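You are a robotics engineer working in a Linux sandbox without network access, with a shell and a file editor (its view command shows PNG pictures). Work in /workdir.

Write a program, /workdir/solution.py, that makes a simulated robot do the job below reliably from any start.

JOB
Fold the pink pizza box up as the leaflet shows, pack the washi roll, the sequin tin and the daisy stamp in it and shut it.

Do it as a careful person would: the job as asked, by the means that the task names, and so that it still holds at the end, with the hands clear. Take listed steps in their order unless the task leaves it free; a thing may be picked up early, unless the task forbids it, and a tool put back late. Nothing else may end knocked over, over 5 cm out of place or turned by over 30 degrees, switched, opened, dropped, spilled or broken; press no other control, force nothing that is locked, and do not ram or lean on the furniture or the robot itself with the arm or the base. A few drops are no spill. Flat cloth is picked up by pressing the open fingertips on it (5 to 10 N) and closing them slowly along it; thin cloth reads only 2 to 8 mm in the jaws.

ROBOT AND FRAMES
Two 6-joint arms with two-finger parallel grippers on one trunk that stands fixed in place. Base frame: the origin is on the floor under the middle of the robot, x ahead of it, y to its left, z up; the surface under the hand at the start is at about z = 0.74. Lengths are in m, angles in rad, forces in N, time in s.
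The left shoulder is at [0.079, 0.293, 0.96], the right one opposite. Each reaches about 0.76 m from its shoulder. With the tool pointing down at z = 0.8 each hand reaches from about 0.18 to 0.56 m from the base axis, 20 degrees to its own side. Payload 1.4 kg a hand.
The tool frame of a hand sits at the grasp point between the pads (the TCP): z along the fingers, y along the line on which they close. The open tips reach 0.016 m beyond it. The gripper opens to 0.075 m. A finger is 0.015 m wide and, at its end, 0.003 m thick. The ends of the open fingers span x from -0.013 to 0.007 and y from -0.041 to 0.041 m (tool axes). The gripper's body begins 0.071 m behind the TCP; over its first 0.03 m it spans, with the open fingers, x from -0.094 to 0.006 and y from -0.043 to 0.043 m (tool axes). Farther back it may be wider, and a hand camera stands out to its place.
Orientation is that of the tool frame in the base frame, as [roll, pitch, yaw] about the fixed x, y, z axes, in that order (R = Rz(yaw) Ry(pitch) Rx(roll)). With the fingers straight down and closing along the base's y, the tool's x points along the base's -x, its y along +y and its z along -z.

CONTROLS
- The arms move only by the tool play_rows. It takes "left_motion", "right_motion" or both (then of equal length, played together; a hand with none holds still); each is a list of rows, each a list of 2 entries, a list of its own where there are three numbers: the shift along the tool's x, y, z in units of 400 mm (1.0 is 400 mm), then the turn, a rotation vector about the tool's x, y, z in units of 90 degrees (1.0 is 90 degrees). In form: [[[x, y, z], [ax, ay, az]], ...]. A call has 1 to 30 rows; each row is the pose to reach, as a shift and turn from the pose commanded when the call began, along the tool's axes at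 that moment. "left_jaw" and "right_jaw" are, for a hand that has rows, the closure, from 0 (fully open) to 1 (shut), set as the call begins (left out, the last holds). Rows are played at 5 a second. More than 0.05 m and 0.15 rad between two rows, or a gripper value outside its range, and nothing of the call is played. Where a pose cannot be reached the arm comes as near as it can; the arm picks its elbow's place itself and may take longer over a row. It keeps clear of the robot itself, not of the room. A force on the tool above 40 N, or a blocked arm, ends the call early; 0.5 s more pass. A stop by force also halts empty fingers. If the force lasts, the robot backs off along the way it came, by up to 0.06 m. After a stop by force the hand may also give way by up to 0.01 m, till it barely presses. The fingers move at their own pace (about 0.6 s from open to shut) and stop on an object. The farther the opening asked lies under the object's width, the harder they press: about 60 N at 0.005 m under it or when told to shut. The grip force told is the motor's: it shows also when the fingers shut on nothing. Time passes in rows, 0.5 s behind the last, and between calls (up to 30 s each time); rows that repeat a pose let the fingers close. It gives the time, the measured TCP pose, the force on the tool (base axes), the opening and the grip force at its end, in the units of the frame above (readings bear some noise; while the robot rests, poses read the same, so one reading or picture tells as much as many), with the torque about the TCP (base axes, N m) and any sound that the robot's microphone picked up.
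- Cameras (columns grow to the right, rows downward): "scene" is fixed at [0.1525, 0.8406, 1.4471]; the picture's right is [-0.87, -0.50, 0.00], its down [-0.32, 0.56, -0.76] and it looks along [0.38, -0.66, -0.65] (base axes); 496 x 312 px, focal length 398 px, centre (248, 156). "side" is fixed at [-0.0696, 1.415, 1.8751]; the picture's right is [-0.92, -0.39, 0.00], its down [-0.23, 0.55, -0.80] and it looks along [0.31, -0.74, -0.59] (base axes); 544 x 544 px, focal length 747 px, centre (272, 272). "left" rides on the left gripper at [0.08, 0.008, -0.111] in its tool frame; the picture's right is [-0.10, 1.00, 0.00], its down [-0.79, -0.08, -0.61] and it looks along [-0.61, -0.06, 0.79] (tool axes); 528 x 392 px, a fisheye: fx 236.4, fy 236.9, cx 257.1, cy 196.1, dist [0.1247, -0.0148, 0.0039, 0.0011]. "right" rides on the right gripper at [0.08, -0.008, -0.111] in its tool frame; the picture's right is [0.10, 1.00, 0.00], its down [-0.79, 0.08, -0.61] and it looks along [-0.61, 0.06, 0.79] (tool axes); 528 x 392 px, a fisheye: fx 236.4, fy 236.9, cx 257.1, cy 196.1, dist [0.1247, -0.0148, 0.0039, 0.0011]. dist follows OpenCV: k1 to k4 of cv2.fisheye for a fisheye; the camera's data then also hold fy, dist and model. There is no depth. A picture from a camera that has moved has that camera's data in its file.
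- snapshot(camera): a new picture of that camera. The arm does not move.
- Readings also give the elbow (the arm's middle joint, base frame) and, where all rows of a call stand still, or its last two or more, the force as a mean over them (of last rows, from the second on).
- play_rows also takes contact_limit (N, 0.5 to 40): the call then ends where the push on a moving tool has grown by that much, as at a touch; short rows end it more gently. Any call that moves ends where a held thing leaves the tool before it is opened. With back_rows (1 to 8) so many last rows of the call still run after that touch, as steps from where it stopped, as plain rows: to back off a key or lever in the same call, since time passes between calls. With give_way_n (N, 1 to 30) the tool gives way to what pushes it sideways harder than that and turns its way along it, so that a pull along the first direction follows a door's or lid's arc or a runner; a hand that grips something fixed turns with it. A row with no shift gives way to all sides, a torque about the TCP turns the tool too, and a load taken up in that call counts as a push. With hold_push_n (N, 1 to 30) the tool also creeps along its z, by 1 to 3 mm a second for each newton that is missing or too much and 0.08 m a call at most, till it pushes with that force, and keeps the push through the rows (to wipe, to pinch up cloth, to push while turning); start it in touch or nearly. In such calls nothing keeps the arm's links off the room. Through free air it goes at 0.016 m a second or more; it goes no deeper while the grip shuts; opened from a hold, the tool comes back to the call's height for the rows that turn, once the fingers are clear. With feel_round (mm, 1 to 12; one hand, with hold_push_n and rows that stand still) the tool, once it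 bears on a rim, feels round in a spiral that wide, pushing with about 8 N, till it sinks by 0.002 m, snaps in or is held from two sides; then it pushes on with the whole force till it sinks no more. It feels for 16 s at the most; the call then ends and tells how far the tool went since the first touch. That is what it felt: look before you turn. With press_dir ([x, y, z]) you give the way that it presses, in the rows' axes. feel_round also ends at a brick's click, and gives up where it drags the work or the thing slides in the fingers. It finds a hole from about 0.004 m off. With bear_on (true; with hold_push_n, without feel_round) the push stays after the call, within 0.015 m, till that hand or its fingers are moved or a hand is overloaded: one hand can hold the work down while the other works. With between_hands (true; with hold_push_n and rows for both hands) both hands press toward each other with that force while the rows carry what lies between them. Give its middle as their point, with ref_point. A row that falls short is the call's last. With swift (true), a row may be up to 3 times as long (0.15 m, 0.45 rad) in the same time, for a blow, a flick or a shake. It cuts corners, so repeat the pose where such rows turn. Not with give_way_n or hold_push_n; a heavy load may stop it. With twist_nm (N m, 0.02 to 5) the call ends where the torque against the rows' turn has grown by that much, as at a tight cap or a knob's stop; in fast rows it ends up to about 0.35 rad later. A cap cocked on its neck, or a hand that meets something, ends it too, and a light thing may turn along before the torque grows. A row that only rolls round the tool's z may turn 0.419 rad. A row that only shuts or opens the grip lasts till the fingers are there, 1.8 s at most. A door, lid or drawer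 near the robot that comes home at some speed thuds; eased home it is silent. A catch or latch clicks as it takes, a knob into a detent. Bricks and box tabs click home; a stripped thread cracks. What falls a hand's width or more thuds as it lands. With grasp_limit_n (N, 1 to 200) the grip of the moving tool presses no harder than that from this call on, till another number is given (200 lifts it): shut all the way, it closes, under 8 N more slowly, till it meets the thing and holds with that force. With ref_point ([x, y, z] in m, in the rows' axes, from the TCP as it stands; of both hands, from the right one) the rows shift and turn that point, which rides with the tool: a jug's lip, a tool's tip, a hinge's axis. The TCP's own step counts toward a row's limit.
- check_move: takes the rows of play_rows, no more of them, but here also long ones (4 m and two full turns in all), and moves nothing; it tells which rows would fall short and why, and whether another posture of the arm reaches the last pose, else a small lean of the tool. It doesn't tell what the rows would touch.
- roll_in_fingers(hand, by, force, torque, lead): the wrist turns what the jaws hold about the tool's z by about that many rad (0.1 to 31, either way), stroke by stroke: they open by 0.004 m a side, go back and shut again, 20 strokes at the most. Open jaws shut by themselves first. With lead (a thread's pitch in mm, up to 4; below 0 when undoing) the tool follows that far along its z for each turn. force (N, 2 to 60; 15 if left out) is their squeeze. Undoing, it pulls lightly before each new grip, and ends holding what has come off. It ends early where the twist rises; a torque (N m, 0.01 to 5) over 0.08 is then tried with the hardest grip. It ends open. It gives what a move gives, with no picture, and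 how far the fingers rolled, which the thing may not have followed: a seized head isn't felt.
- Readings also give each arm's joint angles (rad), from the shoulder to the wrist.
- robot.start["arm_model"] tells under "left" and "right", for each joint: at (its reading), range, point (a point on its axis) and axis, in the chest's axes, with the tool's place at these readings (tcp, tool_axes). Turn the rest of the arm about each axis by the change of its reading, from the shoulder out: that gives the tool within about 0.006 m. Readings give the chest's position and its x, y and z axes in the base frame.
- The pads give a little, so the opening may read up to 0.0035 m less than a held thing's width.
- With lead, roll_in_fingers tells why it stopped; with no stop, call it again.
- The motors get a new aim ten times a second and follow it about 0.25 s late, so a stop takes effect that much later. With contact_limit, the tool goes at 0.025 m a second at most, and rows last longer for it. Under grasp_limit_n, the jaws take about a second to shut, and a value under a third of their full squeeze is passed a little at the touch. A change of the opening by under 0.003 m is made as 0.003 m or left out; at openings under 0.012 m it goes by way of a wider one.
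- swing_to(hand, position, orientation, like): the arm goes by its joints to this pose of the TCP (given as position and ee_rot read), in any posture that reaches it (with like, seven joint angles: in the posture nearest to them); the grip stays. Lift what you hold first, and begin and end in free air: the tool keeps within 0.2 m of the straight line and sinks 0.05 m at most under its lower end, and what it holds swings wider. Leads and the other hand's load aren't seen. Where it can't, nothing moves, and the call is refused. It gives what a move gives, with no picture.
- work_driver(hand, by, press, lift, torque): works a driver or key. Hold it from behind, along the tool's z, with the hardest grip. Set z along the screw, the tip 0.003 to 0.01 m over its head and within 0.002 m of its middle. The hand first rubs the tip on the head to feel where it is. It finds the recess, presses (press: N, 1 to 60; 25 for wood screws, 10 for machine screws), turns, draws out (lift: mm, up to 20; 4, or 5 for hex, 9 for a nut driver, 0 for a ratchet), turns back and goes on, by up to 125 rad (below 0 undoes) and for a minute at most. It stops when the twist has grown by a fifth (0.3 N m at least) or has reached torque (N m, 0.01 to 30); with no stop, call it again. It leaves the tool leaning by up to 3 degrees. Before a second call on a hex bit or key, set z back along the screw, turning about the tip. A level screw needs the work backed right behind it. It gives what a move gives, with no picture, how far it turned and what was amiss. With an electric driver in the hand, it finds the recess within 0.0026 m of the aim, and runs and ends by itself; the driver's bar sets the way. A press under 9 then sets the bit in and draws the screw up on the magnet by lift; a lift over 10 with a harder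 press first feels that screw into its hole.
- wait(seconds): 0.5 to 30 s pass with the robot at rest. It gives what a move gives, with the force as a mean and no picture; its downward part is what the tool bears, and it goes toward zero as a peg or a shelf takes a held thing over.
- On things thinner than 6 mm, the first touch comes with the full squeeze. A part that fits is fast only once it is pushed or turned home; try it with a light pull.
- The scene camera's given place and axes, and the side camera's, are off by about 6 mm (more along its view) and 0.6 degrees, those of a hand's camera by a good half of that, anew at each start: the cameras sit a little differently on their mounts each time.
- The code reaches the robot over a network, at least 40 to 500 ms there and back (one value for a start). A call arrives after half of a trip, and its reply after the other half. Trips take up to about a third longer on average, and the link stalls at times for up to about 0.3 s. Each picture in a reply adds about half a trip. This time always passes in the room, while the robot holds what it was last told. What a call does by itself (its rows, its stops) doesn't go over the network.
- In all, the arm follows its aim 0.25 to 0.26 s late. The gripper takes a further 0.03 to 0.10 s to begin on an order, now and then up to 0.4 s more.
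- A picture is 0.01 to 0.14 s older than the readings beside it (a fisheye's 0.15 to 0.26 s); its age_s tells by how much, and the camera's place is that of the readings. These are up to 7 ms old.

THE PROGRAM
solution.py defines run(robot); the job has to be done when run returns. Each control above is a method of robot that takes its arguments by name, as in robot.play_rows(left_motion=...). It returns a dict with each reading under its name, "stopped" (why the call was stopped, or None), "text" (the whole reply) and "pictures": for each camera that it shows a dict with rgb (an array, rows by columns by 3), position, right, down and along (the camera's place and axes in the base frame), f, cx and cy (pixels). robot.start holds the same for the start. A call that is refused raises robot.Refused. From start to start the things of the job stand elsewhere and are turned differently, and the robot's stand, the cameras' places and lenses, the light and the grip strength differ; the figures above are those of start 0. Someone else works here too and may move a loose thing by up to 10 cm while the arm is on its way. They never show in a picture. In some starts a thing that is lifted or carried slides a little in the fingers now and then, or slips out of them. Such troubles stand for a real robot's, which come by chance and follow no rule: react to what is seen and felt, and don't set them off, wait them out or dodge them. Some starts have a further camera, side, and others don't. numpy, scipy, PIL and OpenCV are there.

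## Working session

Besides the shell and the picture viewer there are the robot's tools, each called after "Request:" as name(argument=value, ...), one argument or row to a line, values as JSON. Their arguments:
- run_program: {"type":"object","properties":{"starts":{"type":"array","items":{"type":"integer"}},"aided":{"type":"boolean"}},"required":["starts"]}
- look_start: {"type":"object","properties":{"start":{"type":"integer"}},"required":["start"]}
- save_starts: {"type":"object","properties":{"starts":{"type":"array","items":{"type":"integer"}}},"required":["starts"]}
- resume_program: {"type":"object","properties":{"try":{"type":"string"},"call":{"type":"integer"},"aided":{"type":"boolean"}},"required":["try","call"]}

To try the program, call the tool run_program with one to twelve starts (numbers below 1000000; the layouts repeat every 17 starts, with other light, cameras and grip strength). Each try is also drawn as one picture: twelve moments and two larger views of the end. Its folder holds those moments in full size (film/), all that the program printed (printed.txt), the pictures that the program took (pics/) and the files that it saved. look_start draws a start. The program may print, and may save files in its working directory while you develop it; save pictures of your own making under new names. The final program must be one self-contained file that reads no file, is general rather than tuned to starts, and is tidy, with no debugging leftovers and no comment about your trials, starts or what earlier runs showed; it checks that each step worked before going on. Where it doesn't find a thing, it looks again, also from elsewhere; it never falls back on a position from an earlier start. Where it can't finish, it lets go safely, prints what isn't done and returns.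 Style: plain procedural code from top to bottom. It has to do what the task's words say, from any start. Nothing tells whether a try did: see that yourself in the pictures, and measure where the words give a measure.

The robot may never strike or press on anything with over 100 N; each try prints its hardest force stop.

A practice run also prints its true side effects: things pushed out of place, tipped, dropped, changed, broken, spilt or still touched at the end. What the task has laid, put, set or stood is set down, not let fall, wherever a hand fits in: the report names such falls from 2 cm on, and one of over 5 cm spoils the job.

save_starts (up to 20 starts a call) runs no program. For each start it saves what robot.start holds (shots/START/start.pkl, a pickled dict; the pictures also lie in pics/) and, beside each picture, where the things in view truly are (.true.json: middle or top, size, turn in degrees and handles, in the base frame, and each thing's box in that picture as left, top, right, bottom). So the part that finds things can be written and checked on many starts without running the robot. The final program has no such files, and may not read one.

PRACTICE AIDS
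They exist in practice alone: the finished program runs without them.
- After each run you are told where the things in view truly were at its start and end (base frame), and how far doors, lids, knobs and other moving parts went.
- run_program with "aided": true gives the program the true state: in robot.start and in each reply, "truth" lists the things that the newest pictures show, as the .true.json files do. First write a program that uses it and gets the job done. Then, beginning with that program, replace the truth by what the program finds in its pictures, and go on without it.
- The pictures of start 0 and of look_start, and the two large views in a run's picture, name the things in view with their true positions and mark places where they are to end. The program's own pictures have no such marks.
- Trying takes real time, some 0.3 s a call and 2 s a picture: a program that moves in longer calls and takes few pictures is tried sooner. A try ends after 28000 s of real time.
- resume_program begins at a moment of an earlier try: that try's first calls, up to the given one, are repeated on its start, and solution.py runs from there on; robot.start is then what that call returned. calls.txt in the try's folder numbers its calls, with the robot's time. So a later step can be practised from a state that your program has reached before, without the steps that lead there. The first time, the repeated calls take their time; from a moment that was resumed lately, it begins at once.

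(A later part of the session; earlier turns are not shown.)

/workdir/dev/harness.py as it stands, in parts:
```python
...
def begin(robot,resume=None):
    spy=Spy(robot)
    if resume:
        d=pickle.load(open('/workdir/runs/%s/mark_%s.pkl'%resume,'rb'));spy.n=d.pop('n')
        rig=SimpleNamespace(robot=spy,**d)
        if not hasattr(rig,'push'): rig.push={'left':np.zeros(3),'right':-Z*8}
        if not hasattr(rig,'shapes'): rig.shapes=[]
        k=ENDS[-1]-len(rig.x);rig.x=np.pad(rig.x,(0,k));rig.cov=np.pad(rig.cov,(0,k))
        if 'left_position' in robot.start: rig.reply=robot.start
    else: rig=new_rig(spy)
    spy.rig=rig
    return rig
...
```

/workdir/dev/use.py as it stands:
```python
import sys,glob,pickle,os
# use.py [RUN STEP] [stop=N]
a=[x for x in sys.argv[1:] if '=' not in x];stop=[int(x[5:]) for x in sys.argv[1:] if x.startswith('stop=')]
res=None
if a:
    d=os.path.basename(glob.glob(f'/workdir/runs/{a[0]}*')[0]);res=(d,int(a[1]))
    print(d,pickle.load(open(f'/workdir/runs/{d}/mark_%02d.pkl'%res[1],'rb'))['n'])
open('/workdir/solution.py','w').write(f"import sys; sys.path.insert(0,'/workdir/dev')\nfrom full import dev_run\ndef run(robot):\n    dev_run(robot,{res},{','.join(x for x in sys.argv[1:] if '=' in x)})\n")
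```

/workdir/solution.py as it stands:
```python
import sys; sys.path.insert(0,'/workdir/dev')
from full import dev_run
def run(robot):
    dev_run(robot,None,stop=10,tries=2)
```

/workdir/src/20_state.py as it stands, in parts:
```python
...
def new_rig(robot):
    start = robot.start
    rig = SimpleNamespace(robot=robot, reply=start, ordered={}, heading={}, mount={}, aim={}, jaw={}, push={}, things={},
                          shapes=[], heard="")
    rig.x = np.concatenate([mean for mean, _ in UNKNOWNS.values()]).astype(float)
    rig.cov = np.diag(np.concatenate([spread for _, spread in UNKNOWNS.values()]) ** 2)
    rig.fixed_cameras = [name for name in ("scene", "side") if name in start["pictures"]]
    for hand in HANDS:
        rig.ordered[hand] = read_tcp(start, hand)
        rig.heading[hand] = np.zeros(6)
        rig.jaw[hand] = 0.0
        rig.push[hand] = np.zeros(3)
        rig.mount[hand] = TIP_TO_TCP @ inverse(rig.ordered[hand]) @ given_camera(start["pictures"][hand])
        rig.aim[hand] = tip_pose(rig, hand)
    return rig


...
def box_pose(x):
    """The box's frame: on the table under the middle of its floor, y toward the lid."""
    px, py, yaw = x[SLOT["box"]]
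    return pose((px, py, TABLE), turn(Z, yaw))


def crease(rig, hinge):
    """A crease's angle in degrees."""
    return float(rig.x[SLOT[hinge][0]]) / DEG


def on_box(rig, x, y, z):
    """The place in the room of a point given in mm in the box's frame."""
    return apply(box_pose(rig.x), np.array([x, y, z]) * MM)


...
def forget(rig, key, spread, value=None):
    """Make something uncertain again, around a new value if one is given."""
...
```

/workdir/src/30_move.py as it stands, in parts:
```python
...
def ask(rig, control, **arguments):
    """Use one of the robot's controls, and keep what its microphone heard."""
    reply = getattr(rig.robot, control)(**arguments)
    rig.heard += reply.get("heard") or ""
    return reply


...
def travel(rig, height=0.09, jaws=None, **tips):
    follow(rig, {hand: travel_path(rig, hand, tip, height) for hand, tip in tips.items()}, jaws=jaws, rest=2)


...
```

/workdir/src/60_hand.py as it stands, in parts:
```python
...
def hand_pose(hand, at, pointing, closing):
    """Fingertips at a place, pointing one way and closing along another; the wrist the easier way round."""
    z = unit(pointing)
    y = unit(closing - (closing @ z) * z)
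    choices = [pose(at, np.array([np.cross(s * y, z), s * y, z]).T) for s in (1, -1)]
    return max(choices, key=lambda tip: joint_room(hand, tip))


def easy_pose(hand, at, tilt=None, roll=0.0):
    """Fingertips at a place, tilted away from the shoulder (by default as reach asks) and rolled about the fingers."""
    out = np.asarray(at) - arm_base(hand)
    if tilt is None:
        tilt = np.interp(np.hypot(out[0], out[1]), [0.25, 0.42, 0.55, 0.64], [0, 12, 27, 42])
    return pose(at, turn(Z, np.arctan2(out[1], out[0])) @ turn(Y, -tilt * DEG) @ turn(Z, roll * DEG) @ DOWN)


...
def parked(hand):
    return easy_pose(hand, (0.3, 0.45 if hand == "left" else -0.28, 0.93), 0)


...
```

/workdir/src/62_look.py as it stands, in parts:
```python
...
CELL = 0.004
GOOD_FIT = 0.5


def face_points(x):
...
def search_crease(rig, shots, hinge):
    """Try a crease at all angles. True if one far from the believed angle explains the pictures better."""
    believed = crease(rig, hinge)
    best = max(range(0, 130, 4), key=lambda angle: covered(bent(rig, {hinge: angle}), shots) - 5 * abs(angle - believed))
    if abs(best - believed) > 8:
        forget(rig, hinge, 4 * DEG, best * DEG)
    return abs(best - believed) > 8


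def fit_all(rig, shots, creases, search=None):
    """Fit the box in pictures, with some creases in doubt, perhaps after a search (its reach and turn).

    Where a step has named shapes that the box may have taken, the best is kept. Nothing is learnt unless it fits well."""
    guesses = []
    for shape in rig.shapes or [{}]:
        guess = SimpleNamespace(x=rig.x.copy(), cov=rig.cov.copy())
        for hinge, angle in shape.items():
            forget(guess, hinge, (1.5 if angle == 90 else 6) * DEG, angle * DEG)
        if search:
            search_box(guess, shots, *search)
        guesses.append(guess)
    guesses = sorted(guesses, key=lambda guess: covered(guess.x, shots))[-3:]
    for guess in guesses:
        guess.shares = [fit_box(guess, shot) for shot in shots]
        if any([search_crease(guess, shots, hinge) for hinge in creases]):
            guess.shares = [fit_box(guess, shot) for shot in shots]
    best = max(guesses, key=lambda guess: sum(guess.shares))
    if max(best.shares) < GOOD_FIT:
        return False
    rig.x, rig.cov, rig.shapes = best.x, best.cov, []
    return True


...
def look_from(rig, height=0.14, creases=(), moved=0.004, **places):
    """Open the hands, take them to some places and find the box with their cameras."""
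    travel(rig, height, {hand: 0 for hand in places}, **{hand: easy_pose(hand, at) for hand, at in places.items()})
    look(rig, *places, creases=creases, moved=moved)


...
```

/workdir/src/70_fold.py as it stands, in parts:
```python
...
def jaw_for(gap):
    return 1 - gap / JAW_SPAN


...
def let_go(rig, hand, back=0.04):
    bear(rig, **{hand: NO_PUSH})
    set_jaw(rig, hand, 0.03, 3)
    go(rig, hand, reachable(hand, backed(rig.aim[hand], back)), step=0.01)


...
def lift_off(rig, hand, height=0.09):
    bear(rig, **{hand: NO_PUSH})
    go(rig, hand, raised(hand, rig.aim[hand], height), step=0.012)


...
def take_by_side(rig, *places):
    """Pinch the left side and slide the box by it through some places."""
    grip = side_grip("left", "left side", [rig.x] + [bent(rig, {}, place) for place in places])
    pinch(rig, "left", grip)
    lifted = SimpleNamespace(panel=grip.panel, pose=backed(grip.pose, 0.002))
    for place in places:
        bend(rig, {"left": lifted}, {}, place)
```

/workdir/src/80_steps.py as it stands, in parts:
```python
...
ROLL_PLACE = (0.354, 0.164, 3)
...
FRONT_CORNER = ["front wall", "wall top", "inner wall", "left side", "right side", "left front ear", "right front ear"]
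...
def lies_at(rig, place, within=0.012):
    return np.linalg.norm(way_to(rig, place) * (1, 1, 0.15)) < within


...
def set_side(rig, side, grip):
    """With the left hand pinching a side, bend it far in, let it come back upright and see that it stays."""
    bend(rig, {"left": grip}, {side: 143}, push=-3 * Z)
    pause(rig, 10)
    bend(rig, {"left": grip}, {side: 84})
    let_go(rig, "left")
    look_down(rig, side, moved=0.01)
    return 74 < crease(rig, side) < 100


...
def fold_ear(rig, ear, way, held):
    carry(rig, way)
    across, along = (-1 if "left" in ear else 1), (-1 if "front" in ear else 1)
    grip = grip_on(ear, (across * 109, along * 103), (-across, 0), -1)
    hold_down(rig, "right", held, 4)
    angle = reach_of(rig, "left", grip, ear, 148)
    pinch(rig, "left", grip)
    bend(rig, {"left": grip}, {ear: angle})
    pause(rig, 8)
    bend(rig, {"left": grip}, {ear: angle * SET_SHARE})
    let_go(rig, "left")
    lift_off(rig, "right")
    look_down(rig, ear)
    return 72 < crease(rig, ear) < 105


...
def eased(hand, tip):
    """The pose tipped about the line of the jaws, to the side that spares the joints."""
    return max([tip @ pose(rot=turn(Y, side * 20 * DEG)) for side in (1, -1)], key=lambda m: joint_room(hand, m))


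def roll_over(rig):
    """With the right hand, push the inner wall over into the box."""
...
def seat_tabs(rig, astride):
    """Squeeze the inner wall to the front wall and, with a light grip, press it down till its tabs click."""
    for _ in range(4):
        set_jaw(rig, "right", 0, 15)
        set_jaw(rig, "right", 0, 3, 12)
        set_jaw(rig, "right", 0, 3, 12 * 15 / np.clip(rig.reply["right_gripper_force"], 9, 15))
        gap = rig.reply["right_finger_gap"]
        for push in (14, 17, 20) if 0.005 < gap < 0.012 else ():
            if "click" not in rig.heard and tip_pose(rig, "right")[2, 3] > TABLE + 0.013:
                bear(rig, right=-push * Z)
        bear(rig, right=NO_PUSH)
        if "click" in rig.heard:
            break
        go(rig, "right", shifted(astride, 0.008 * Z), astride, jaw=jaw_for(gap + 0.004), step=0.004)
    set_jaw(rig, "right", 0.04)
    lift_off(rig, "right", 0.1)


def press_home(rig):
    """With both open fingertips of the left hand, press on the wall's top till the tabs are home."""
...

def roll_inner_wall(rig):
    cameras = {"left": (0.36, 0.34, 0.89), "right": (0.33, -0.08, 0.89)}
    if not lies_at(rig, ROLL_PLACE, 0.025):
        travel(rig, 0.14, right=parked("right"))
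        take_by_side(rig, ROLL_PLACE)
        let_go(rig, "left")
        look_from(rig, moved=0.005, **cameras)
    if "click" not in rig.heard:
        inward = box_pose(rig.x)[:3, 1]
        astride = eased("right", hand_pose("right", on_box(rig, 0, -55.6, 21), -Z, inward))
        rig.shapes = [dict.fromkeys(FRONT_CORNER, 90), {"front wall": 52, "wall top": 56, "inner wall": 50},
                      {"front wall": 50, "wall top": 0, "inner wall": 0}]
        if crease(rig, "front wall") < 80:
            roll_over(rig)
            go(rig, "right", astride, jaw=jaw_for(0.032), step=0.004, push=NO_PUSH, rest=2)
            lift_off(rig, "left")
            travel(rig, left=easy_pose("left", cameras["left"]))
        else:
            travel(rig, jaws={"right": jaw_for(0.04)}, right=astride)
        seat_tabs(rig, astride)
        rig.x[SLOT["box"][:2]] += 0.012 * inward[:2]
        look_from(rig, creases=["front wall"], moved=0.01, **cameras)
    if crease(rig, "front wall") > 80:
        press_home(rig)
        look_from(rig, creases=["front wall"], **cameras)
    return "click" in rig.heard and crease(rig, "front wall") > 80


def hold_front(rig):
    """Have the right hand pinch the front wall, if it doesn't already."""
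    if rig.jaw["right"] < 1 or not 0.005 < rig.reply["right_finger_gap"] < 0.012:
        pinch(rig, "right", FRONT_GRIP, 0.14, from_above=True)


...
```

View /workdir/v/a.png

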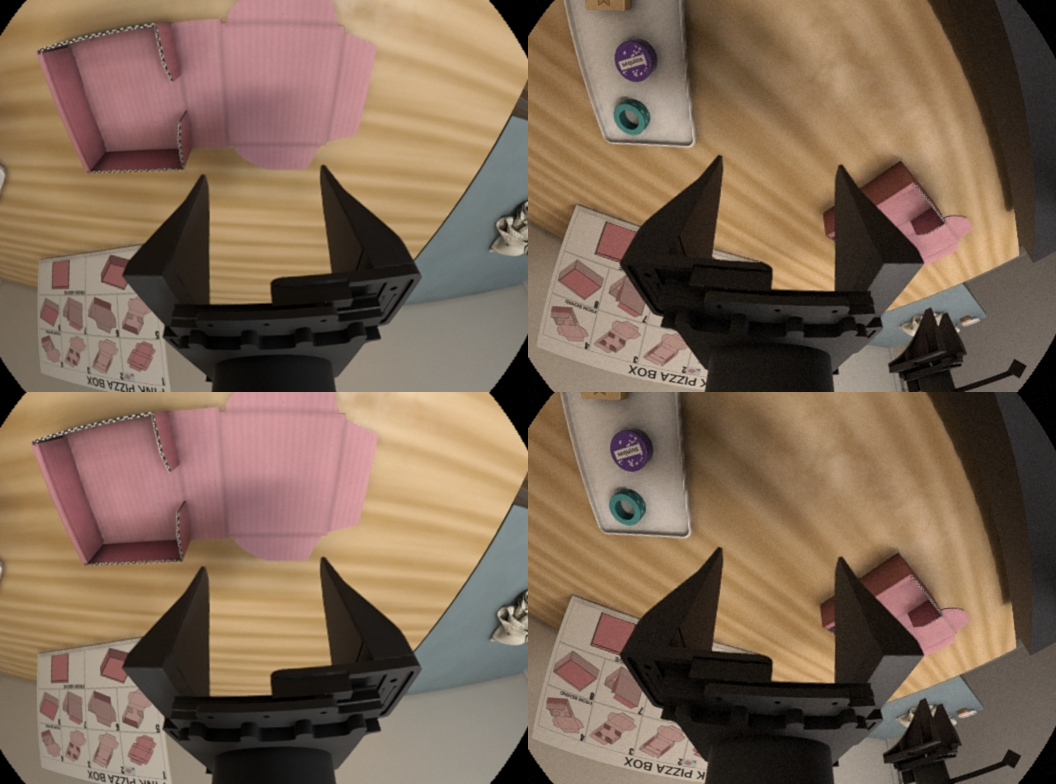

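```bash
cd /workdir && python3 - <<'E'
import re
def sub(f,a,b):
    s=open(f).read();assert s.count(a)==1,(f,a,s.count(a));open(f,'w').write(s.replace(a,b))
sub('src/62_look.py','GOOD_FIT = 0.5\n','GOOD_FIT = 0.5\nMOST_BENT = 92\n')
sub('src/62_look.py','max(range(0, 130, 4), key','max(range(0, MOST_BENT + 1, 4), key')
sub('src/62_look.py','''    rig.x, rig.cov, rig.shapes = best.x, best.cov, []
''','''    rig.x, rig.cov, rig.shapes = best.x, best.cov, []
    rig.x[HINGE_SLOTS] = np.clip(rig.x[HINGE_SLOTS], -3 * DEG, MOST_BENT * DEG)
''')
sub('src/80_steps.py','return 74 < crease(rig, side) < 100','return crease(rig, side) > 74')
sub('src/80_steps.py','return 72 < crease(rig, ear) < 105','return crease(rig, ear) > 72')
sub('src/80_steps.py','''till its tabs click."""
    for _ in range(4):''','''till its tabs click."""
    rig.heard = ""
    for _ in range(4):''')
s=open('src/80_steps.py').read()
a=s.index('def roll_inner_wall');b=s.index('def hold_front')
s=s[:a]+'''def roll_inner_wall(rig):
    cameras = {"left": (0.36, 0.34, 0.89), "right": (0.39, -0.02, 0.89)}
    if not lies_at(rig, ROLL_PLACE, 0.025):
        travel(rig, 0.14, right=parked("right"))
        take_by_side(rig, ROLL_PLACE)
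        let_go(rig, "left")
        look_from(rig, moved=0.005, **cameras)
    if crease(rig, "front wall") < 80 or not rig.latched:
        inward = box_pose(rig.x)[:3, 1]
        astride = eased("right", hand_pose("right", on_box(rig, 0, -55.6, 21), -Z, inward))
        rig.shapes = [dict.fromkeys(FRONT_CORNER, 90), {"front wall": 52, "wall top": 56, "inner wall": 50},
                      {"front wall": 50, "wall top": 0, "inner wall": 0}]
        if crease(rig, "front wall") < 80:
            roll_over(rig)
            go(rig, "right", astride, jaw=jaw_for(0.032), step=0.004, push=NO_PUSH, rest=2)
            lift_off(rig, "left")
            travel(rig, left=easy_pose("left", cameras["left"]))
        else:
            travel(rig, jaws={"right": jaw_for(0.04)}, right=astride)
        seat_tabs(rig, astride)
        rig.x[SLOT["box"][:2]] += 0.008 * inward[:2]
        look_from(rig, creases=["front wall"], moved=0.012, **cameras)
    if crease(rig, "front wall") > 80:
        press_home(rig)
        look_from(rig, creases=["front wall"], **cameras)
    if crease(rig, "front wall") < 80 or not rig.latched:
        return False
    for hinge in FRONT_CORNER:
        forget(rig, hinge, 0.5 * DEG, 90 * DEG)
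    return True


'''+s[b:]
open('src/80_steps.py','w').write(s)
E
cat > dev/moved.py <<'E'
import sys,glob,pickle,numpy as np
for pat in sys.argv[1:]:
  for d in sorted(glob.glob(f'/workdir/runs/{pat}*')):
    try: L=pickle.load(open(d+'/log.pkl','rb'))
    except Exception: continue
    last={}
    for e in L:
        r=e['r']
        if 'truth' not in r or 'right_position' not in r and e['name']!='snapshot': continue
        for t in r['truth']:
            if t['name'] in('washi roll','sequin tin','daisy stamp','goods tray','pink pizza box'):
                c=np.array(t['centre'])
                if t['name'] in last:
                    c0,n0=last[t['name']]
                    if np.linalg.norm((c-c0)[:2])>0.015:
                        st=[s[0] for s in e['stack']]
                        near=min([np.linalg.norm(np.array(x['r'][h+'_position'])-c0) for x in L if n0<=x['n']<=e['n'] for h in('left','right') if h+'_position' in x['r']] or [9])
                        if near>(0.05 if 'box' not in t['name'] else 0.25): print(d[-12:],n0,e['n'],t['name'],c0,c,'near %.3f'%near,st[2:5])
                last[t['name']]=(c,e['n'])
E
python3 dev/moved.py 08 | head -20
```

```text
s/080_start1 544 545 washi roll [0.337 0.201 0.751] [0.405 0.211 0.751] near 0.099 ['set_box_down', 'bend', 'follow']
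s/080_start1 544 545 sequin tin [0.321 0.153 0.752] [0.386 0.165 0.752] near 0.062 ['set_box_down', 'bend', 'follow']
s/080_start1 544 545 daisy stamp [0.375 0.16  0.752] [0.441 0.168 0.752] near 0.066 ['set_box_down', 'bend', 'follow']
s/080_start3 412 413 washi roll [0.334 0.191 0.751] [0.409 0.212 0.751] near 0.104 ['set_box_down', 'bend', 'follow']
s/080_start3 412 413 sequin tin [0.318 0.146 0.752] [0.391 0.167 0.753] near 0.070 ['set_box_down', 'bend', 'follow']
s/080_start3 412 413 daisy stamp [0.376 0.148 0.752] [0.45  0.167 0.753] near 0.068 ['set_box_down', 'bend', 'follow']
s/080_start4 470 471 washi roll [0.341 0.19  0.751] [0.413 0.208 0.751] near 0.114 ['set_box_down', 'bend', 'follow']
s/080_start4 470 471 sequin tin [0.326 0.139 0.752] [0.395 0.158 0.752] near 0.073 ['set_box_down', 'bend', 'follow']
s/080_start4 470 471 daisy stamp [0.38  0.147 0.752] [0.45  0.162 0.752] near 0.073 ['set_box_down', 'bend', 'follow']
s/080_start5 425 426 daisy stamp [ 0.586 -0.305  0.753] [ 0.565 -0.266  0.753] near 0.057 ['pack', 'pick_up', 'travel']
s/080_start5 452 453 washi roll [0.337 0.192 0.751] [0.408 0.213 0.751] near 0.109 ['set_box_down', 'bend', 'follow']
s/080_start5 452 453 sequin tin [0.322 0.139 0.752] [0.39  0.162 0.752] near 0.066 ['set_box_down', 'bend', 'follow']
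s/080_start5 452 453 daisy stamp [0.375 0.151 0.752] [0.443 0.169 0.752] near 0.068 ['set_box_down', 'bend', 'follow']
s/087_start1 447 448 washi roll [0.334 0.192 0.751] [0.407 0.21  0.751] near 0.098 ['set_box_down', 'bend', 'follow']
s/087_start1 447 448 sequin tin [0.319 0.145 0.752] [0.39  0.164 0.752] near 0.062 ['set_box_down', 'bend', 'follow']
s/087_start1 447 448 daisy stamp [0.375 0.152 0.752] [0.445 0.168 0.752] near 0.063 ['set_box_down', 'bend', 'follow']
/087_start14 439 440 washi roll [0.332 0.184 0.751] [0.41  0.206 0.751] near 0.106 ['set_box_down', 'bend', 'follow']
/087_start14 439 440 sequin tin [0.32  0.132 0.752] [0.395 0.155 0.752] near 0.064 ['set_box_down', 'bend', 'follow']
/087_start14 439 440 daisy stamp [0.371 0.145 0.752] [0.446 0.165 0.752] near 0.071 ['set_box_down', 'bend', 'follow']
s/087_start6 417 418 washi roll [0.332 0.198 0.751] [0.407 0.218 0.751] near 0.110 ['set_box_down', 'bend', 'follow']
```

```bash
cd /workdir && python3 dev/moved.py 07 08 | grep -v "set_box_down\|'bend'" | head -20; python3 - <<'E'
def sub(f,a,b):
    s=open(f).read();assert s.count(a)==1,(f,a,s.count(a));open(f,'w').write(s.replace(a,b))
sub('/workdir/src/20_state.py','shapes=[], heard="")','shapes=[], clicks=0)')
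sub('/workdir/src/30_move.py','''and keep what its microphone heard."""''','''and count the clicks that its microphone hears."""''')
sub('/workdir/src/30_move.py','''rig.heard += reply.get("heard") or ""''','''rig.clicks += (reply.get("heard") or "").count("click")''')
sub('/workdir/src/80_steps.py','''    rig.heard = ""
''','''    clicks = rig.clicks
''')
sub('/workdir/src/80_steps.py','''if "click" not in rig.heard and tip''','''if rig.clicks == clicks and tip''')
sub('/workdir/src/80_steps.py','''if "click" in rig.heard:''','''if rig.clicks > clicks:''')
s=open('/workdir/src/80_steps.py').read().replace('not rig.latched','not rig.clicks');open('/workdir/src/80_steps.py','w').write(s)
sub('/workdir/dev/harness.py',"        if not hasattr(rig,'shapes'): rig.shapes=[]\n","        if not hasattr(rig,'shapes'): rig.shapes=[]\n        if not hasattr(rig,'clicks'): rig.clicks=getattr(rig,'heard','').count('click')\n")
E
grep -n "heard" src/*.py; grep -h "heard" runs/08[0-9]*/trace.txt | sed 's/.*\[\x27//' | sort | uniq -c | sort -rn | head
```

```text
s/080_start5 425 426 daisy stamp [ 0.586 -0.305  0.753] [ 0.565 -0.266  0.753] near 0.057 ['pack', 'pick_up', 'travel']
src/30_move.py:19:    rig.clicks += (reply.get("heard") or "").count("click")
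     17 heard: click, click']
      1 stopped: stopped in row 2 (right hand): the force on the tool passed its limit at 40 N (the readings are from after the stop); the commanded pose is now the me', 'heard: click, click', 'stops so far: 1, the hardest at 40 N', 'stopped in row 2 (right hand): the force on the tool passed its limit at 40 N (the readings are from after the stop); the commanded pose is now the measured one']
```

```bash
cd /workdir && python3 dev/use.py tries=3 && python3 -c "
import sys; sys.path.insert(0,'dev'); import full"
```

```text
(no output)
```

Request:
run_program(
  starts=[18,21,23,24,25,26,27,29,31,32,33],
  aided=true,
)

```text
start 18: the program ran to its end; ended at 1285 s after 482 calls; force stops 0; side effects: none; picture: runs/092_start18/film.png
truly, at the start (base frame, m): pink pizza box middle [0.448, 0.274, 0.741], turned -7.0 degrees; washi roll middle [0.357, -0.138, 0.752], turned -96.0 degrees; pink pizza box inside top [0.449, 0.276, 0.743], turned -7.0 degrees; sequin tin middle [0.427, -0.169, 0.752], turned -84.0 degrees; daisy stamp middle [0.5, -0.157, 0.753], turned -104.0 degrees; pink pizza box left front ear middle [0.337, 0.192, 0.741], turned to -0.0 degrees (shut 90.0, open 0.0); pink pizza box inner wall middle [0.431, 0.128, 0.741], turned to 0.0 degrees (shut 90.0, open 0.0); pink pizza box wall top middle [0.434, 0.154, 0.741], turned to -0.0 degrees (shut 90.0, open 0.0); pink pizza box front wall middle [0.437, 0.182, 0.741], turned to -0.0 degrees (shut 90.0, open 0.0); goods tray middle [0.428, -0.157, 0.746], turned -96.0 degrees; pink pizza box left side middle [0.348, 0.286, 0.741], turned to -0.0 degrees (shut 90.0, open 0.0); pink pizza box right front ear middle [0.537, 0.168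, 0.741], turned to -0.0 degrees (shut 90.0, open 0.0); pink pizza box left back ear middle [0.36, 0.378, 0.741], turned to 0.0 degrees (shut 90.0, open 0.0); pink pizza box right side middle [0.548, 0.262, 0.741], turned to -0.0 degrees (shut 90.0, open 0.0); pink pizza box back wall middle [0.46, 0.367, 0.741], turned to -0.0 degrees (shut 90.0, open 0.0); pink pizza box right back ear middle [0.559, 0.354, 0.741], turned to 0.0 degrees (shut 90.0, open 0.0)
truly, at the end (base frame, m): pink pizza box middle [0.415, 0.174, 0.741], turned 9.0 degrees; washi roll middle [0.406, 0.214, 0.751], turned -26.0 degrees; pink pizza box inside top [0.415, 0.176, 0.743], turned 9.0 degrees; pink pizza box left back ear middle [0.356, 0.231, 0.766], turned to 89.6 degrees (shut 90.0, open 0.0); pink pizza box left front ear middle [0.379, 0.102, 0.766], turned to 89.6 degrees (shut 90.0, open 0.0); pink pizza box back wall middle [0.404, 0.243, 0.766], turned to 89.8 degrees (shut 90.0, open 0.0); pink pizza box wall top middle [0.426, 0.109, 0.79], turned to 86.5 degrees (shut 90.0, open 0.0); pink pizza box front wall middle [0.426, 0.106, 0.766], turned to 89.4 degrees (shut 90.0, open 0.0); pink pizza box right back ear middle [0.454, 0.247, 0.766], turned to 89.6 degrees (shut 90.0, open 0.0); pink pizza box inner wall middle [0.425, 0.113, 0.766], turned to 92.6 degrees (shut 90.0, open 0.0); pink pizza box lid flap middle [0.425, 0.116, 0.768], turned to 89.0 degrees (shut 90.0, open 0.0); goods tray middle [0.428, -0.152, 0.746], turned -97.0 degrees; pink pizza box left side middle [0.34, 0.162, 0.766], turned to 89.3 degrees (shut 90.0, open 0.0); pink pizza box lid middle [0.415, 0.179, 0.788], turned to 91.1 degrees (shut 90.0, open 0.0); pink pizza box left lid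 wing middle [0.343, 0.165, 0.77], turned to 88.3 degrees (shut 90.0, open 0.0); pink pizza box right front ear middle [0.473, 0.117, 0.766], turned to 89.6 degrees (shut 90.0, open 0.0)
truly, parts that move: pink pizza box left front ear turns from 90 (shut) to 0 (open) degrees: -0 at the start, -11.6 to 146.7 on the way, 89.6 at the end; pink pizza box inner wall turns from 90 (shut) to 0 (open) degrees: 0 at the start, 0 to 106.9 on the way, 92.6 at the end; pink pizza box wall top turns from 90 (shut) to 0 (open) degrees: -0 at the start, -0.2 to 97.8 on the way, 86.5 at the end; pink pizza box front wall turns from 90 (shut) to 0 (open) degrees: -0 at the start, -0.8 to 91.3 on the way, 89.4 at the end; pink pizza box left side turns from 90 (shut) to 0 (open) degrees: -0 at the start, -0 to 141.9 on the way, 89.3 at the end; pink pizza box right front ear turns from 90 (shut) to 0 (open) degrees: -0 at the start, -11.1 to 148.3 on the way, 89.6 at the end; pink pizza box left back ear turns from 90 (shut) to 0 (open) degrees: 0 at the start, -11.9 to 148 on the way, 89.6 at the end; pink pizza box right side turns from 90 (shut) to 0 (open) degrees: -0 at the start, -0.1 to 141.6 on the way, 89.3 at the end
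all steps done | retries: 0

start 21: the program ran to its end; ended at 1295 s after 474 calls; force stops 0; side effects: none; picture: runs/092_start21/film.png
truly, at the start (base frame, m): pink pizza box middle [0.273, 0.241, 0.741], turned -45.0 degrees; washi roll middle [0.293, -0.051, 0.752], turned -103.0 degrees; pink pizza box inside top [0.274, 0.243, 0.743], turned -45.0 degrees; sequin tin middle [0.357, -0.091, 0.752], turned -91.0 degrees; daisy stamp middle [0.432, -0.088, 0.753], turned -111.0 degrees; pink pizza box back wall middle [0.339, 0.307, 0.741], turned to -0.0 degrees (shut 90.0, open 0.0); pink pizza box left side middle [0.202, 0.313, 0.741], turned to -0.0 degrees (shut 90.0, open 0.0); pink pizza box left back ear middle [0.268, 0.378, 0.741], turned to 0.0 degrees (shut 90.0, open 0.0); pink pizza box right side middle [0.344, 0.17, 0.741], turned to -0.0 degrees (shut 90.0, open 0.0); pink pizza box right back ear middle [0.41, 0.236, 0.741], turned to 0.0 degrees (shut 90.0, open 0.0); pink pizza box front wall middle [0.207, 0.175, 0.741], turned to -0.0 degrees (shut 90.0, open 0.0); pink pizza box lid middle [0.401, 0.369, 0.741], turned to 0.0 degrees (shut 90.0, open 0.0); pink pizza box wall top middle [0.188, 0.156, 0.741], turned to -0.0 degrees (shut 90.0, open 0.0); pink pizza box left front ear middle [0.135, 0.245, 0.741], turned to -0.0 degrees (shut 90.0, open 0.0); goods tray middle [0.36, -0.079, 0.746], turned -103.0 degrees; pink pizza box left lid wing middle [0.34, 0.435, 0.741], turned to 0.0 degrees (shut 90.0, open 0.0)
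truly, at the end (base frame, m): pink pizza box middle [0.421, 0.168, 0.741], turned 9.0 degrees; washi roll middle [0.413, 0.208, 0.751], turned -55.0 degrees; pink pizza box inside top [0.421, 0.17, 0.743], turned 9.0 degrees; sequin tin middle [0.394, 0.159, 0.751], turned -12.0 degrees; daisy stamp middle [0.456, 0.158, 0.752], turned -96.0 degrees; goods tray middle [0.36, -0.078, 0.746], turned -104.0 degrees; pink pizza box left back ear middle [0.362, 0.226, 0.766], turned to 89.6 degrees (shut 90.0, open 0.0); pink pizza box back wall middle [0.411, 0.237, 0.766], turned to 89.9 degrees (shut 90.0, open 0.0); pink pizza box wall top middle [0.431, 0.103, 0.79], turned to 86.3 degrees (shut 90.0, open 0.0); pink pizza box front wall middle [0.432, 0.1, 0.766], turned to 89.4 degrees (shut 90.0, open 0.0); pink pizza box inner wall middle [0.431, 0.107, 0.766], turned to 92.9 degrees (shut 90.0, open 0.0); pink pizza box right back ear middle [0.461, 0.241, 0.766], turned to 89.6 degrees (shut 90.0, open 0.0); pink pizza box left side middle [0.345, 0.157, 0.766], turned to 89.3 degrees (shut 90.0, open 0.0); pink pizza box left lid wing middle [0.349, 0.16, 0.77], turned to 88.7 degrees (shut 90.0, open 0.0); pink pizza box lid middle [0.421, 0.173, 0.788], turned to 91.4 degrees (shut 90.0, open 0.0); pink pizza box right side middle [0.497, 0.18, 0.766], turned to 89.3 degrees (shut 90.0, open 0.0)
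truly, parts that move: pink pizza box back wall turns from 90 (shut) to 0 (open) degrees: -0 at the start, -0.8 to 90.6 on the way, 89.9 at the end; pink pizza box left side turns from 90 (shut) to 0 (open) degrees: -0 at the start, -0 to 141.5 on the way, 89.3 at the end; pink pizza box left back ear turns from 90 (shut) to 0 (open) degrees: 0 at the start, -11.1 to 147.6 on the way, 89.6 at the end; pink pizza box right side turns from 90 (shut) to 0 (open) degrees: -0 at the start, -0 to 142.3 on the way, 89.3 at the end; pink pizza box right back ear turns from 90 (shut) to 0 (open) degrees: 0 at the start, -12.8 to 147.8 on the way, 89.6 at the end; pink pizza box front wall turns from 90 (shut) to 0 (open) degrees: -0 at the start, -0.7 to 91.1 on the way, 89.4 at the end; pink pizza box lid turns from 90 (shut) to 0 (open) degrees: 0 at the start, -2.6 to 91.4 on the way, 91.4 at the end; pink pizza box wall top turns from 90 (shut) to 0 (open) degrees: -0 at the start, -0.3 to 97.6 on the way, 86.3 at the end
all steps done | retries: 1

start 23: the program ran to its end; ended at 1300 s after 450 calls; force stops 0; side effects: none; picture: runs/092_start23/film.png
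truly, at the start (base frame, m): pink pizza box middle [0.466, 0.123, 0.741], turned -88.0 degrees; washi roll middle [0.392, -0.301, 0.752], turned -34.0 degrees; pink pizza box inside top [0.467, 0.123, 0.743], turned -88.0 degrees; sequin tin middle [0.453, -0.255, 0.752], turned -22.0 degrees; daisy stamp middle [0.477, -0.185, 0.753], turned -42.0 degrees; pink pizza box inner wall middle [0.318, 0.117, 0.741], turned to 0.0 degrees (shut 90.0, open 0.0); pink pizza box wall top middle [0.345, 0.118, 0.741], turned to -0.0 degrees (shut 90.0, open 0.0); pink pizza box front wall middle [0.373, 0.119, 0.741], turned to -0.0 degrees (shut 90.0, open 0.0); pink pizza box right front ear middle [0.375, 0.019, 0.741], turned to -0.0 degrees (shut 90.0, open 0.0); pink pizza box left front ear middle [0.367, 0.22, 0.741], turned to -0.0 degrees (shut 90.0, open 0.0); pink pizza box right side middle [0.47, 0.023, 0.741], turned to -0.0 degrees (shut 90.0, open 0.0); pink pizza box left side middle [0.462, 0.224, 0.741], turned to -0.0 degrees (shut 90.0, open 0.0); goods tray middle [0.443, -0.249, 0.746], turned -34.0 degrees; pink pizza box back wall middle [0.559, 0.127, 0.741], turned to -0.0 degrees (shut 90.0, open 0.0); pink pizza box right back ear middle [0.563, 0.027, 0.741], turned to 0.0 degrees (shut 90.0, open 0.0); pink pizza box left back ear middle [0.554, 0.228, 0.741], turned to 0.0 degrees (shut 90.0, open 0.0)
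truly, at the end (base frame, m): pink pizza box middle [0.421, 0.17, 0.741], turned 8.0 degrees; washi roll middle [0.411, 0.212, 0.751], turned 66.0 degrees; pink pizza box inside top [0.421, 0.171, 0.743], turned 8.0 degrees; sequin tin middle [0.393, 0.167, 0.751], turned 86.0 degrees; daisy stamp middle [0.452, 0.162, 0.752], turned -6.0 degrees; pink pizza box left back ear middle [0.362, 0.228, 0.766], turned to 89.6 degrees (shut 90.0, open 0.0); pink pizza box left front ear middle [0.384, 0.097, 0.766], turned to 89.6 degrees (shut 90.0, open 0.0); pink pizza box back wall middle [0.411, 0.238, 0.766], turned to 89.8 degrees (shut 90.0, open 0.0); pink pizza box wall top middle [0.431, 0.104, 0.79], turned to 87.8 degrees (shut 90.0, open 0.0); pink pizza box front wall middle [0.431, 0.101, 0.766], turned to 89.4 degrees (shut 90.0, open 0.0); pink pizza box inner wall middle [0.43, 0.108, 0.766], turned to 91.4 degrees (shut 90.0, open 0.0); pink pizza box lid flap middle [0.43, 0.111, 0.768], turned to 89.1 degrees (shut 90.0, open 0.0); pink pizza box right back ear middle [0.461, 0.242, 0.766], turned to 89.6 degrees (shut 90.0, open 0.0); pink pizza box left side middle [0.345, 0.158, 0.766], turned to 89.2 degrees (shut 90.0, open 0.0); pink pizza box left lid wing middle [0.349, 0.161, 0.771], turned to 88.8 degrees (shut 90.0, open 0.0); pink pizza box lid middle [0.42, 0.175, 0.789], turned to 91.1 degrees (shut 90.0, open 0.0)
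truly, parts that move: pink pizza box inner wall turns from 90 (shut) to 0 (open) degrees: 0 at the start, 0 to 109.7 on the way, 91.4 at the end; pink pizza box wall top turns from 90 (shut) to 0 (open) degrees: -0 at the start, -0.3 to 97.9 on the way, 87.8 at the end; pink pizza box front wall turns from 90 (shut) to 0 (open) degrees: -0 at the start, -0.1 to 91.1 on the way, 89.4 at the end; pink pizza box right front ear turns from 90 (shut) to 0 (open) degrees: -0 at the start, -12.7 to 147.7 on the way, 89.6 at the end; pink pizza box left front ear turns from 90 (shut) to 0 (open) degrees: -0 at the start, -11.9 to 148.6 on the way, 89.6 at the end; pink pizza box right side turns from 90 (shut) to 0 (open) degrees: -0 at the start, -0 to 142.4 on the way, 89.2 at the end; pink pizza box left side turns from 90 (shut) to 0 (open) degrees: -0 at the start, -0 to 142 on the way, 89.2 at the end; pink pizza box back wall turns from 90 (shut) to 0 (open) degrees: -0 at the start, -0.8 to 90.5 on the way, 89.8 at the end
all steps done | retries: 0

start 24: the program ran to its end; ended at 1194 s after 478 calls; force stops 0; side effects: none; picture: runs/092_start24/film.png
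truly, at the start (base frame, m): pink pizza box middle [0.382, 0.184, 0.741], turned -71.0 degrees; washi roll middle [0.404, -0.13, 0.752], turned 86.0 degrees; pink pizza box inside top [0.384, 0.185, 0.743], turned -71.0 degrees; sequin tin middle [0.334, -0.101, 0.752], turned 98.0 degrees; daisy stamp middle [0.261, -0.116, 0.753], turned 78.0 degrees; pink pizza box front wall middle [0.294, 0.154, 0.741], turned to -0.0 degrees (shut 90.0, open 0.0); pink pizza box wall top middle [0.269, 0.145, 0.741], turned to -0.0 degrees (shut 90.0, open 0.0); pink pizza box right front ear middle [0.326, 0.058, 0.741], turned to -0.0 degrees (shut 90.0, open 0.0); pink pizza box inner wall middle [0.243, 0.136, 0.741], turned to 0.0 degrees (shut 90.0, open 0.0); pink pizza box right side middle [0.416, 0.089, 0.741], turned to -0.0 degrees (shut 90.0, open 0.0); goods tray middle [0.333, -0.113, 0.746], turned 86.0 degrees; pink pizza box left front ear middle [0.26, 0.248, 0.741], turned to -0.0 degrees (shut 90.0, open 0.0); pink pizza box left side middle [0.349, 0.279, 0.741], turned to -0.0 degrees (shut 90.0, open 0.0); pink pizza box back wall middle [0.471, 0.215, 0.741], turned to -0.0 degrees (shut 90.0, open 0.0); pink pizza box right back ear middle [0.503, 0.12, 0.741], turned to 0.0 degrees (shut 90.0, open 0.0); pink pizza box left back ear middle [0.437, 0.31, 0.741], turned to 0.0 degrees (shut 90.0, open 0.0)
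truly, at the end (base frame, m): pink pizza box middle [0.345, 0.147, 0.741], turned 11.0 degrees; washi roll middle [0.336, 0.185, 0.751], turned 162.0 degrees; pink pizza box inside top [0.345, 0.149, 0.743], turned 11.0 degrees; sequin tin middle [0.322, 0.136, 0.751], turned 180.0 degrees; daisy stamp middle [0.265, -0.117, 0.753], turned 78.0 degrees; pink pizza box lid flap middle [0.306, 0.357, 0.857], turned to 64.8 degrees (shut 90.0, open 0.0); pink pizza box lid middle [0.315, 0.307, 0.803], turned to 0.2 degrees (shut 90.0, open 0.0); pink pizza box right lid wing middle [0.387, 0.313, 0.82], turned to 90.1 degrees (shut 90.0, open 0.0); pink pizza box left lid wing middle [0.245, 0.286, 0.82], turned to 88.7 degrees (shut 90.0, open 0.0); goods tray middle [0.337, -0.115, 0.746], turned 86.0 degrees; pink pizza box back wall middle [0.329, 0.235, 0.755], turned to 33.1 degrees (shut 90.0, open 0.0); pink pizza box right back ear middle [0.382, 0.222, 0.766], turned to 87.9 degrees (shut 90.0, open 0.0); pink pizza box left back ear middle [0.284, 0.203, 0.766], turned to 87.4 degrees (shut 90.0, open 0.0); pink pizza box right side middle [0.421, 0.161, 0.766], turned to 89.1 degrees (shut 90.0, open 0.0); pink pizza box left side middle [0.27, 0.133, 0.766], turned to 89.1 degrees (shut 90.0, open 0.0); pink pizza box left front ear middle [0.311, 0.073, 0.766], turned to 89.6 degrees (shut 90.0, open 0.0)
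truly, parts that move: pink pizza box front wall turns from 90 (shut) to 0 (open) degrees: -0 at the start, -0 to 91 on the way, 89.4 at the end; pink pizza box wall top turns from 90 (shut) to 0 (open) degrees: -0 at the start, -0.3 to 97.4 on the way, 87 at the end; pink pizza box right front ear turns from 90 (shut) to 0 (open) degrees: -0 at the start, -12.6 to 147.4 on the way, 89.6 at the end; pink pizza box inner wall turns from 90 (shut) to 0 (open) degrees: 0 at the start, 0 to 106.9 on the way, 92.1 at the end; pink pizza box right side turns from 90 (shut) to 0 (open) degrees: -0 at the start, -0.1 to 142.4 on the way, 89.1 at the end; pink pizza box left front ear turns from 90 (shut) to 0 (open) degrees: -0 at the start, -11.8 to 149.1 on the way, 89.6 at the end; pink pizza box left side turns from 90 (shut) to 0 (open) degrees: -0 at the start, -0 to 142 on the way, 89.1 at the end; pink pizza box back wall turns from 90 (shut) to 0 (open) degrees: -0 at the start, -0.8 to 83.7 on the way, 33.1 at the end
FAILED pack the daisy stamp | retries: 3

start 25: the program ran to its end; ended at 1171 s after 438 calls; force stops 0; side effects: none; picture: runs/092_start25/film.png
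truly, at the start (base frame, m): pink pizza box middle [0.38, 0.124, 0.741], turned -89.0 degrees; washi roll middle [0.336, -0.255, 0.752], turned -18.0 degrees; pink pizza box inside top [0.382, 0.124, 0.743], turned -89.0 degrees; sequin tin middle [0.381, -0.194, 0.752], turned -6.0 degrees; daisy stamp middle [0.384, -0.119, 0.753], turned -26.0 degrees; pink pizza box right front ear middle [0.288, 0.021, 0.741], turned to -0.0 degrees (shut 90.0, open 0.0); pink pizza box wall top middle [0.26, 0.121, 0.741], turned to -0.0 degrees (shut 90.0, open 0.0); pink pizza box front wall middle [0.287, 0.122, 0.741], turned to -0.0 degrees (shut 90.0, open 0.0); pink pizza box inner wall middle [0.233, 0.121, 0.741], turned to 0.0 degrees (shut 90.0, open 0.0); pink pizza box right side middle [0.383, 0.023, 0.741], turned to -0.0 degrees (shut 90.0, open 0.0); goods tray middle [0.37, -0.19, 0.746], turned -18.0 degrees; pink pizza box left front ear middle [0.283, 0.222, 0.741], turned to -0.0 degrees (shut 90.0, open 0.0); pink pizza box right back ear middle [0.475, 0.025, 0.741], turned to 0.0 degrees (shut 90.0, open 0.0); pink pizza box left side middle [0.378, 0.224, 0.741], turned to -0.0 degrees (shut 90.0, open 0.0); pink pizza box back wall middle [0.474, 0.126, 0.741], turned to -0.0 degrees (shut 90.0, open 0.0); pink pizza box left back ear middle [0.471, 0.226, 0.741], turned to 0.0 degrees (shut 90.0, open 0.0)
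truly, at the end (base frame, m): pink pizza box middle [0.424, 0.175, 0.741], turned 9.0 degrees; washi roll middle [0.412, 0.218, 0.751], turned 58.0 degrees; pink pizza box inside top [0.424, 0.176, 0.743], turned 9.0 degrees; sequin tin middle [0.393, 0.168, 0.751], turned 91.0 degrees; daisy stamp middle [0.453, 0.168, 0.752], turned -5.0 degrees; pink pizza box left back ear middle [0.365, 0.232, 0.766], turned to 89.6 degrees (shut 90.0, open 0.0); pink pizza box left front ear middle [0.388, 0.102, 0.766], turned to 89.6 degrees (shut 90.0, open 0.0); pink pizza box back wall middle [0.413, 0.243, 0.766], turned to 89.8 degrees (shut 90.0, open 0.0); pink pizza box wall top middle [0.435, 0.11, 0.79], turned to 86.3 degrees (shut 90.0, open 0.0); pink pizza box front wall middle [0.436, 0.106, 0.766], turned to 89.4 degrees (shut 90.0, open 0.0); pink pizza box right back ear middle [0.463, 0.248, 0.766], turned to 89.6 degrees (shut 90.0, open 0.0); pink pizza box inner wall middle [0.434, 0.113, 0.766], turned to 92.9 degrees (shut 90.0, open 0.0); pink pizza box lid flap middle [0.434, 0.117, 0.768], turned to 89.1 degrees (shut 90.0, open 0.0); goods tray middle [0.371, -0.192, 0.746], turned -18.0 degrees; pink pizza box lid middle [0.424, 0.18, 0.788], turned to 91.1 degrees (shut 90.0, open 0.0); pink pizza box left side middle [0.349, 0.163, 0.766], turned to 89.2 degrees (shut 90.0, open 0.0)
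truly, parts that move: pink pizza box right front ear turns from 90 (shut) to 0 (open) degrees: -0 at the start, -12.6 to 148.6 on the way, 89.6 at the end; pink pizza box wall top turns from 90 (shut) to 0 (open) degrees: -0 at the start, -0.3 to 97.4 on the way, 86.3 at the end; pink pizza box front wall turns from 90 (shut) to 0 (open) degrees: -0 at the start, -0.3 to 91.1 on the way, 89.4 at the end; pink pizza box inner wall turns from 90 (shut) to 0 (open) degrees: 0 at the start, 0 to 108.4 on the way, 92.9 at the end; pink pizza box right side turns from 90 (shut) to 0 (open) degrees: -0 at the start, -0 to 142.3 on the way, 89.2 at the end; pink pizza box left front ear turns from 90 (shut) to 0 (open) degrees: -0 at the start, -12.1 to 148.3 on the way, 89.6 at the end; pink pizza box right back ear turns from 90 (shut) to 0 (open) degrees: 0 at the start, -12.9 to 147.9 on the way, 89.6 at the end; pink pizza box left side turns from 90 (shut) to 0 (open) degrees: -0 at the start, -0 to 142.1 on the way, 89.2 at the end
all steps done | retries: 0

start 26: the program ran to its end; ended at 1282 s after 459 calls; force stops 0; side effects: none; picture: runs/092_start26/film.png
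truly, at the start (base frame, m): pink pizza box middle [0.398, 0.118, 0.741], turned -132.0 degrees; washi roll middle [0.24, -0.28, 0.752], turned -53.0 degrees; pink pizza box inside top [0.4, 0.117, 0.743], turned -132.0 degrees; sequin tin middle [0.312, -0.256, 0.752], turned -41.0 degrees; daisy stamp middle [0.358, -0.197, 0.753], turned -61.0 degrees; goods tray middle [0.305, -0.247, 0.746], turned -53.0 degrees; pink pizza box right front ear middle [0.261, 0.106, 0.741], turned to -0.0 degrees (shut 90.0, open 0.0); pink pizza box right side middle [0.331, 0.043, 0.741], turned to -0.0 degrees (shut 90.0, open 0.0); pink pizza box front wall middle [0.329, 0.18, 0.741], turned to -0.0 degrees (shut 90.0, open 0.0); pink pizza box wall top middle [0.308, 0.198, 0.741], turned to -0.0 degrees (shut 90.0, open 0.0); pink pizza box inner wall middle [0.288, 0.216, 0.741], turned to 0.0 degrees (shut 90.0, open 0.0); pink pizza box right back ear middle [0.401, -0.019, 0.741], turned to 0.0 degrees (shut 90.0, open 0.0); pink pizza box right lid wing middle [0.476, -0.072, 0.741], turned to 0.0 degrees (shut 90.0, open 0.0); pink pizza box back wall middle [0.468, 0.056, 0.741], turned to -0.0 degrees (shut 90.0, open 0.0); pink pizza box left front ear middle [0.395, 0.256, 0.741], turned to -0.0 degrees (shut 90.0, open 0.0); pink pizza box left side middle [0.466, 0.193, 0.741], turned to -0.0 degrees (shut 90.0, open 0.0)
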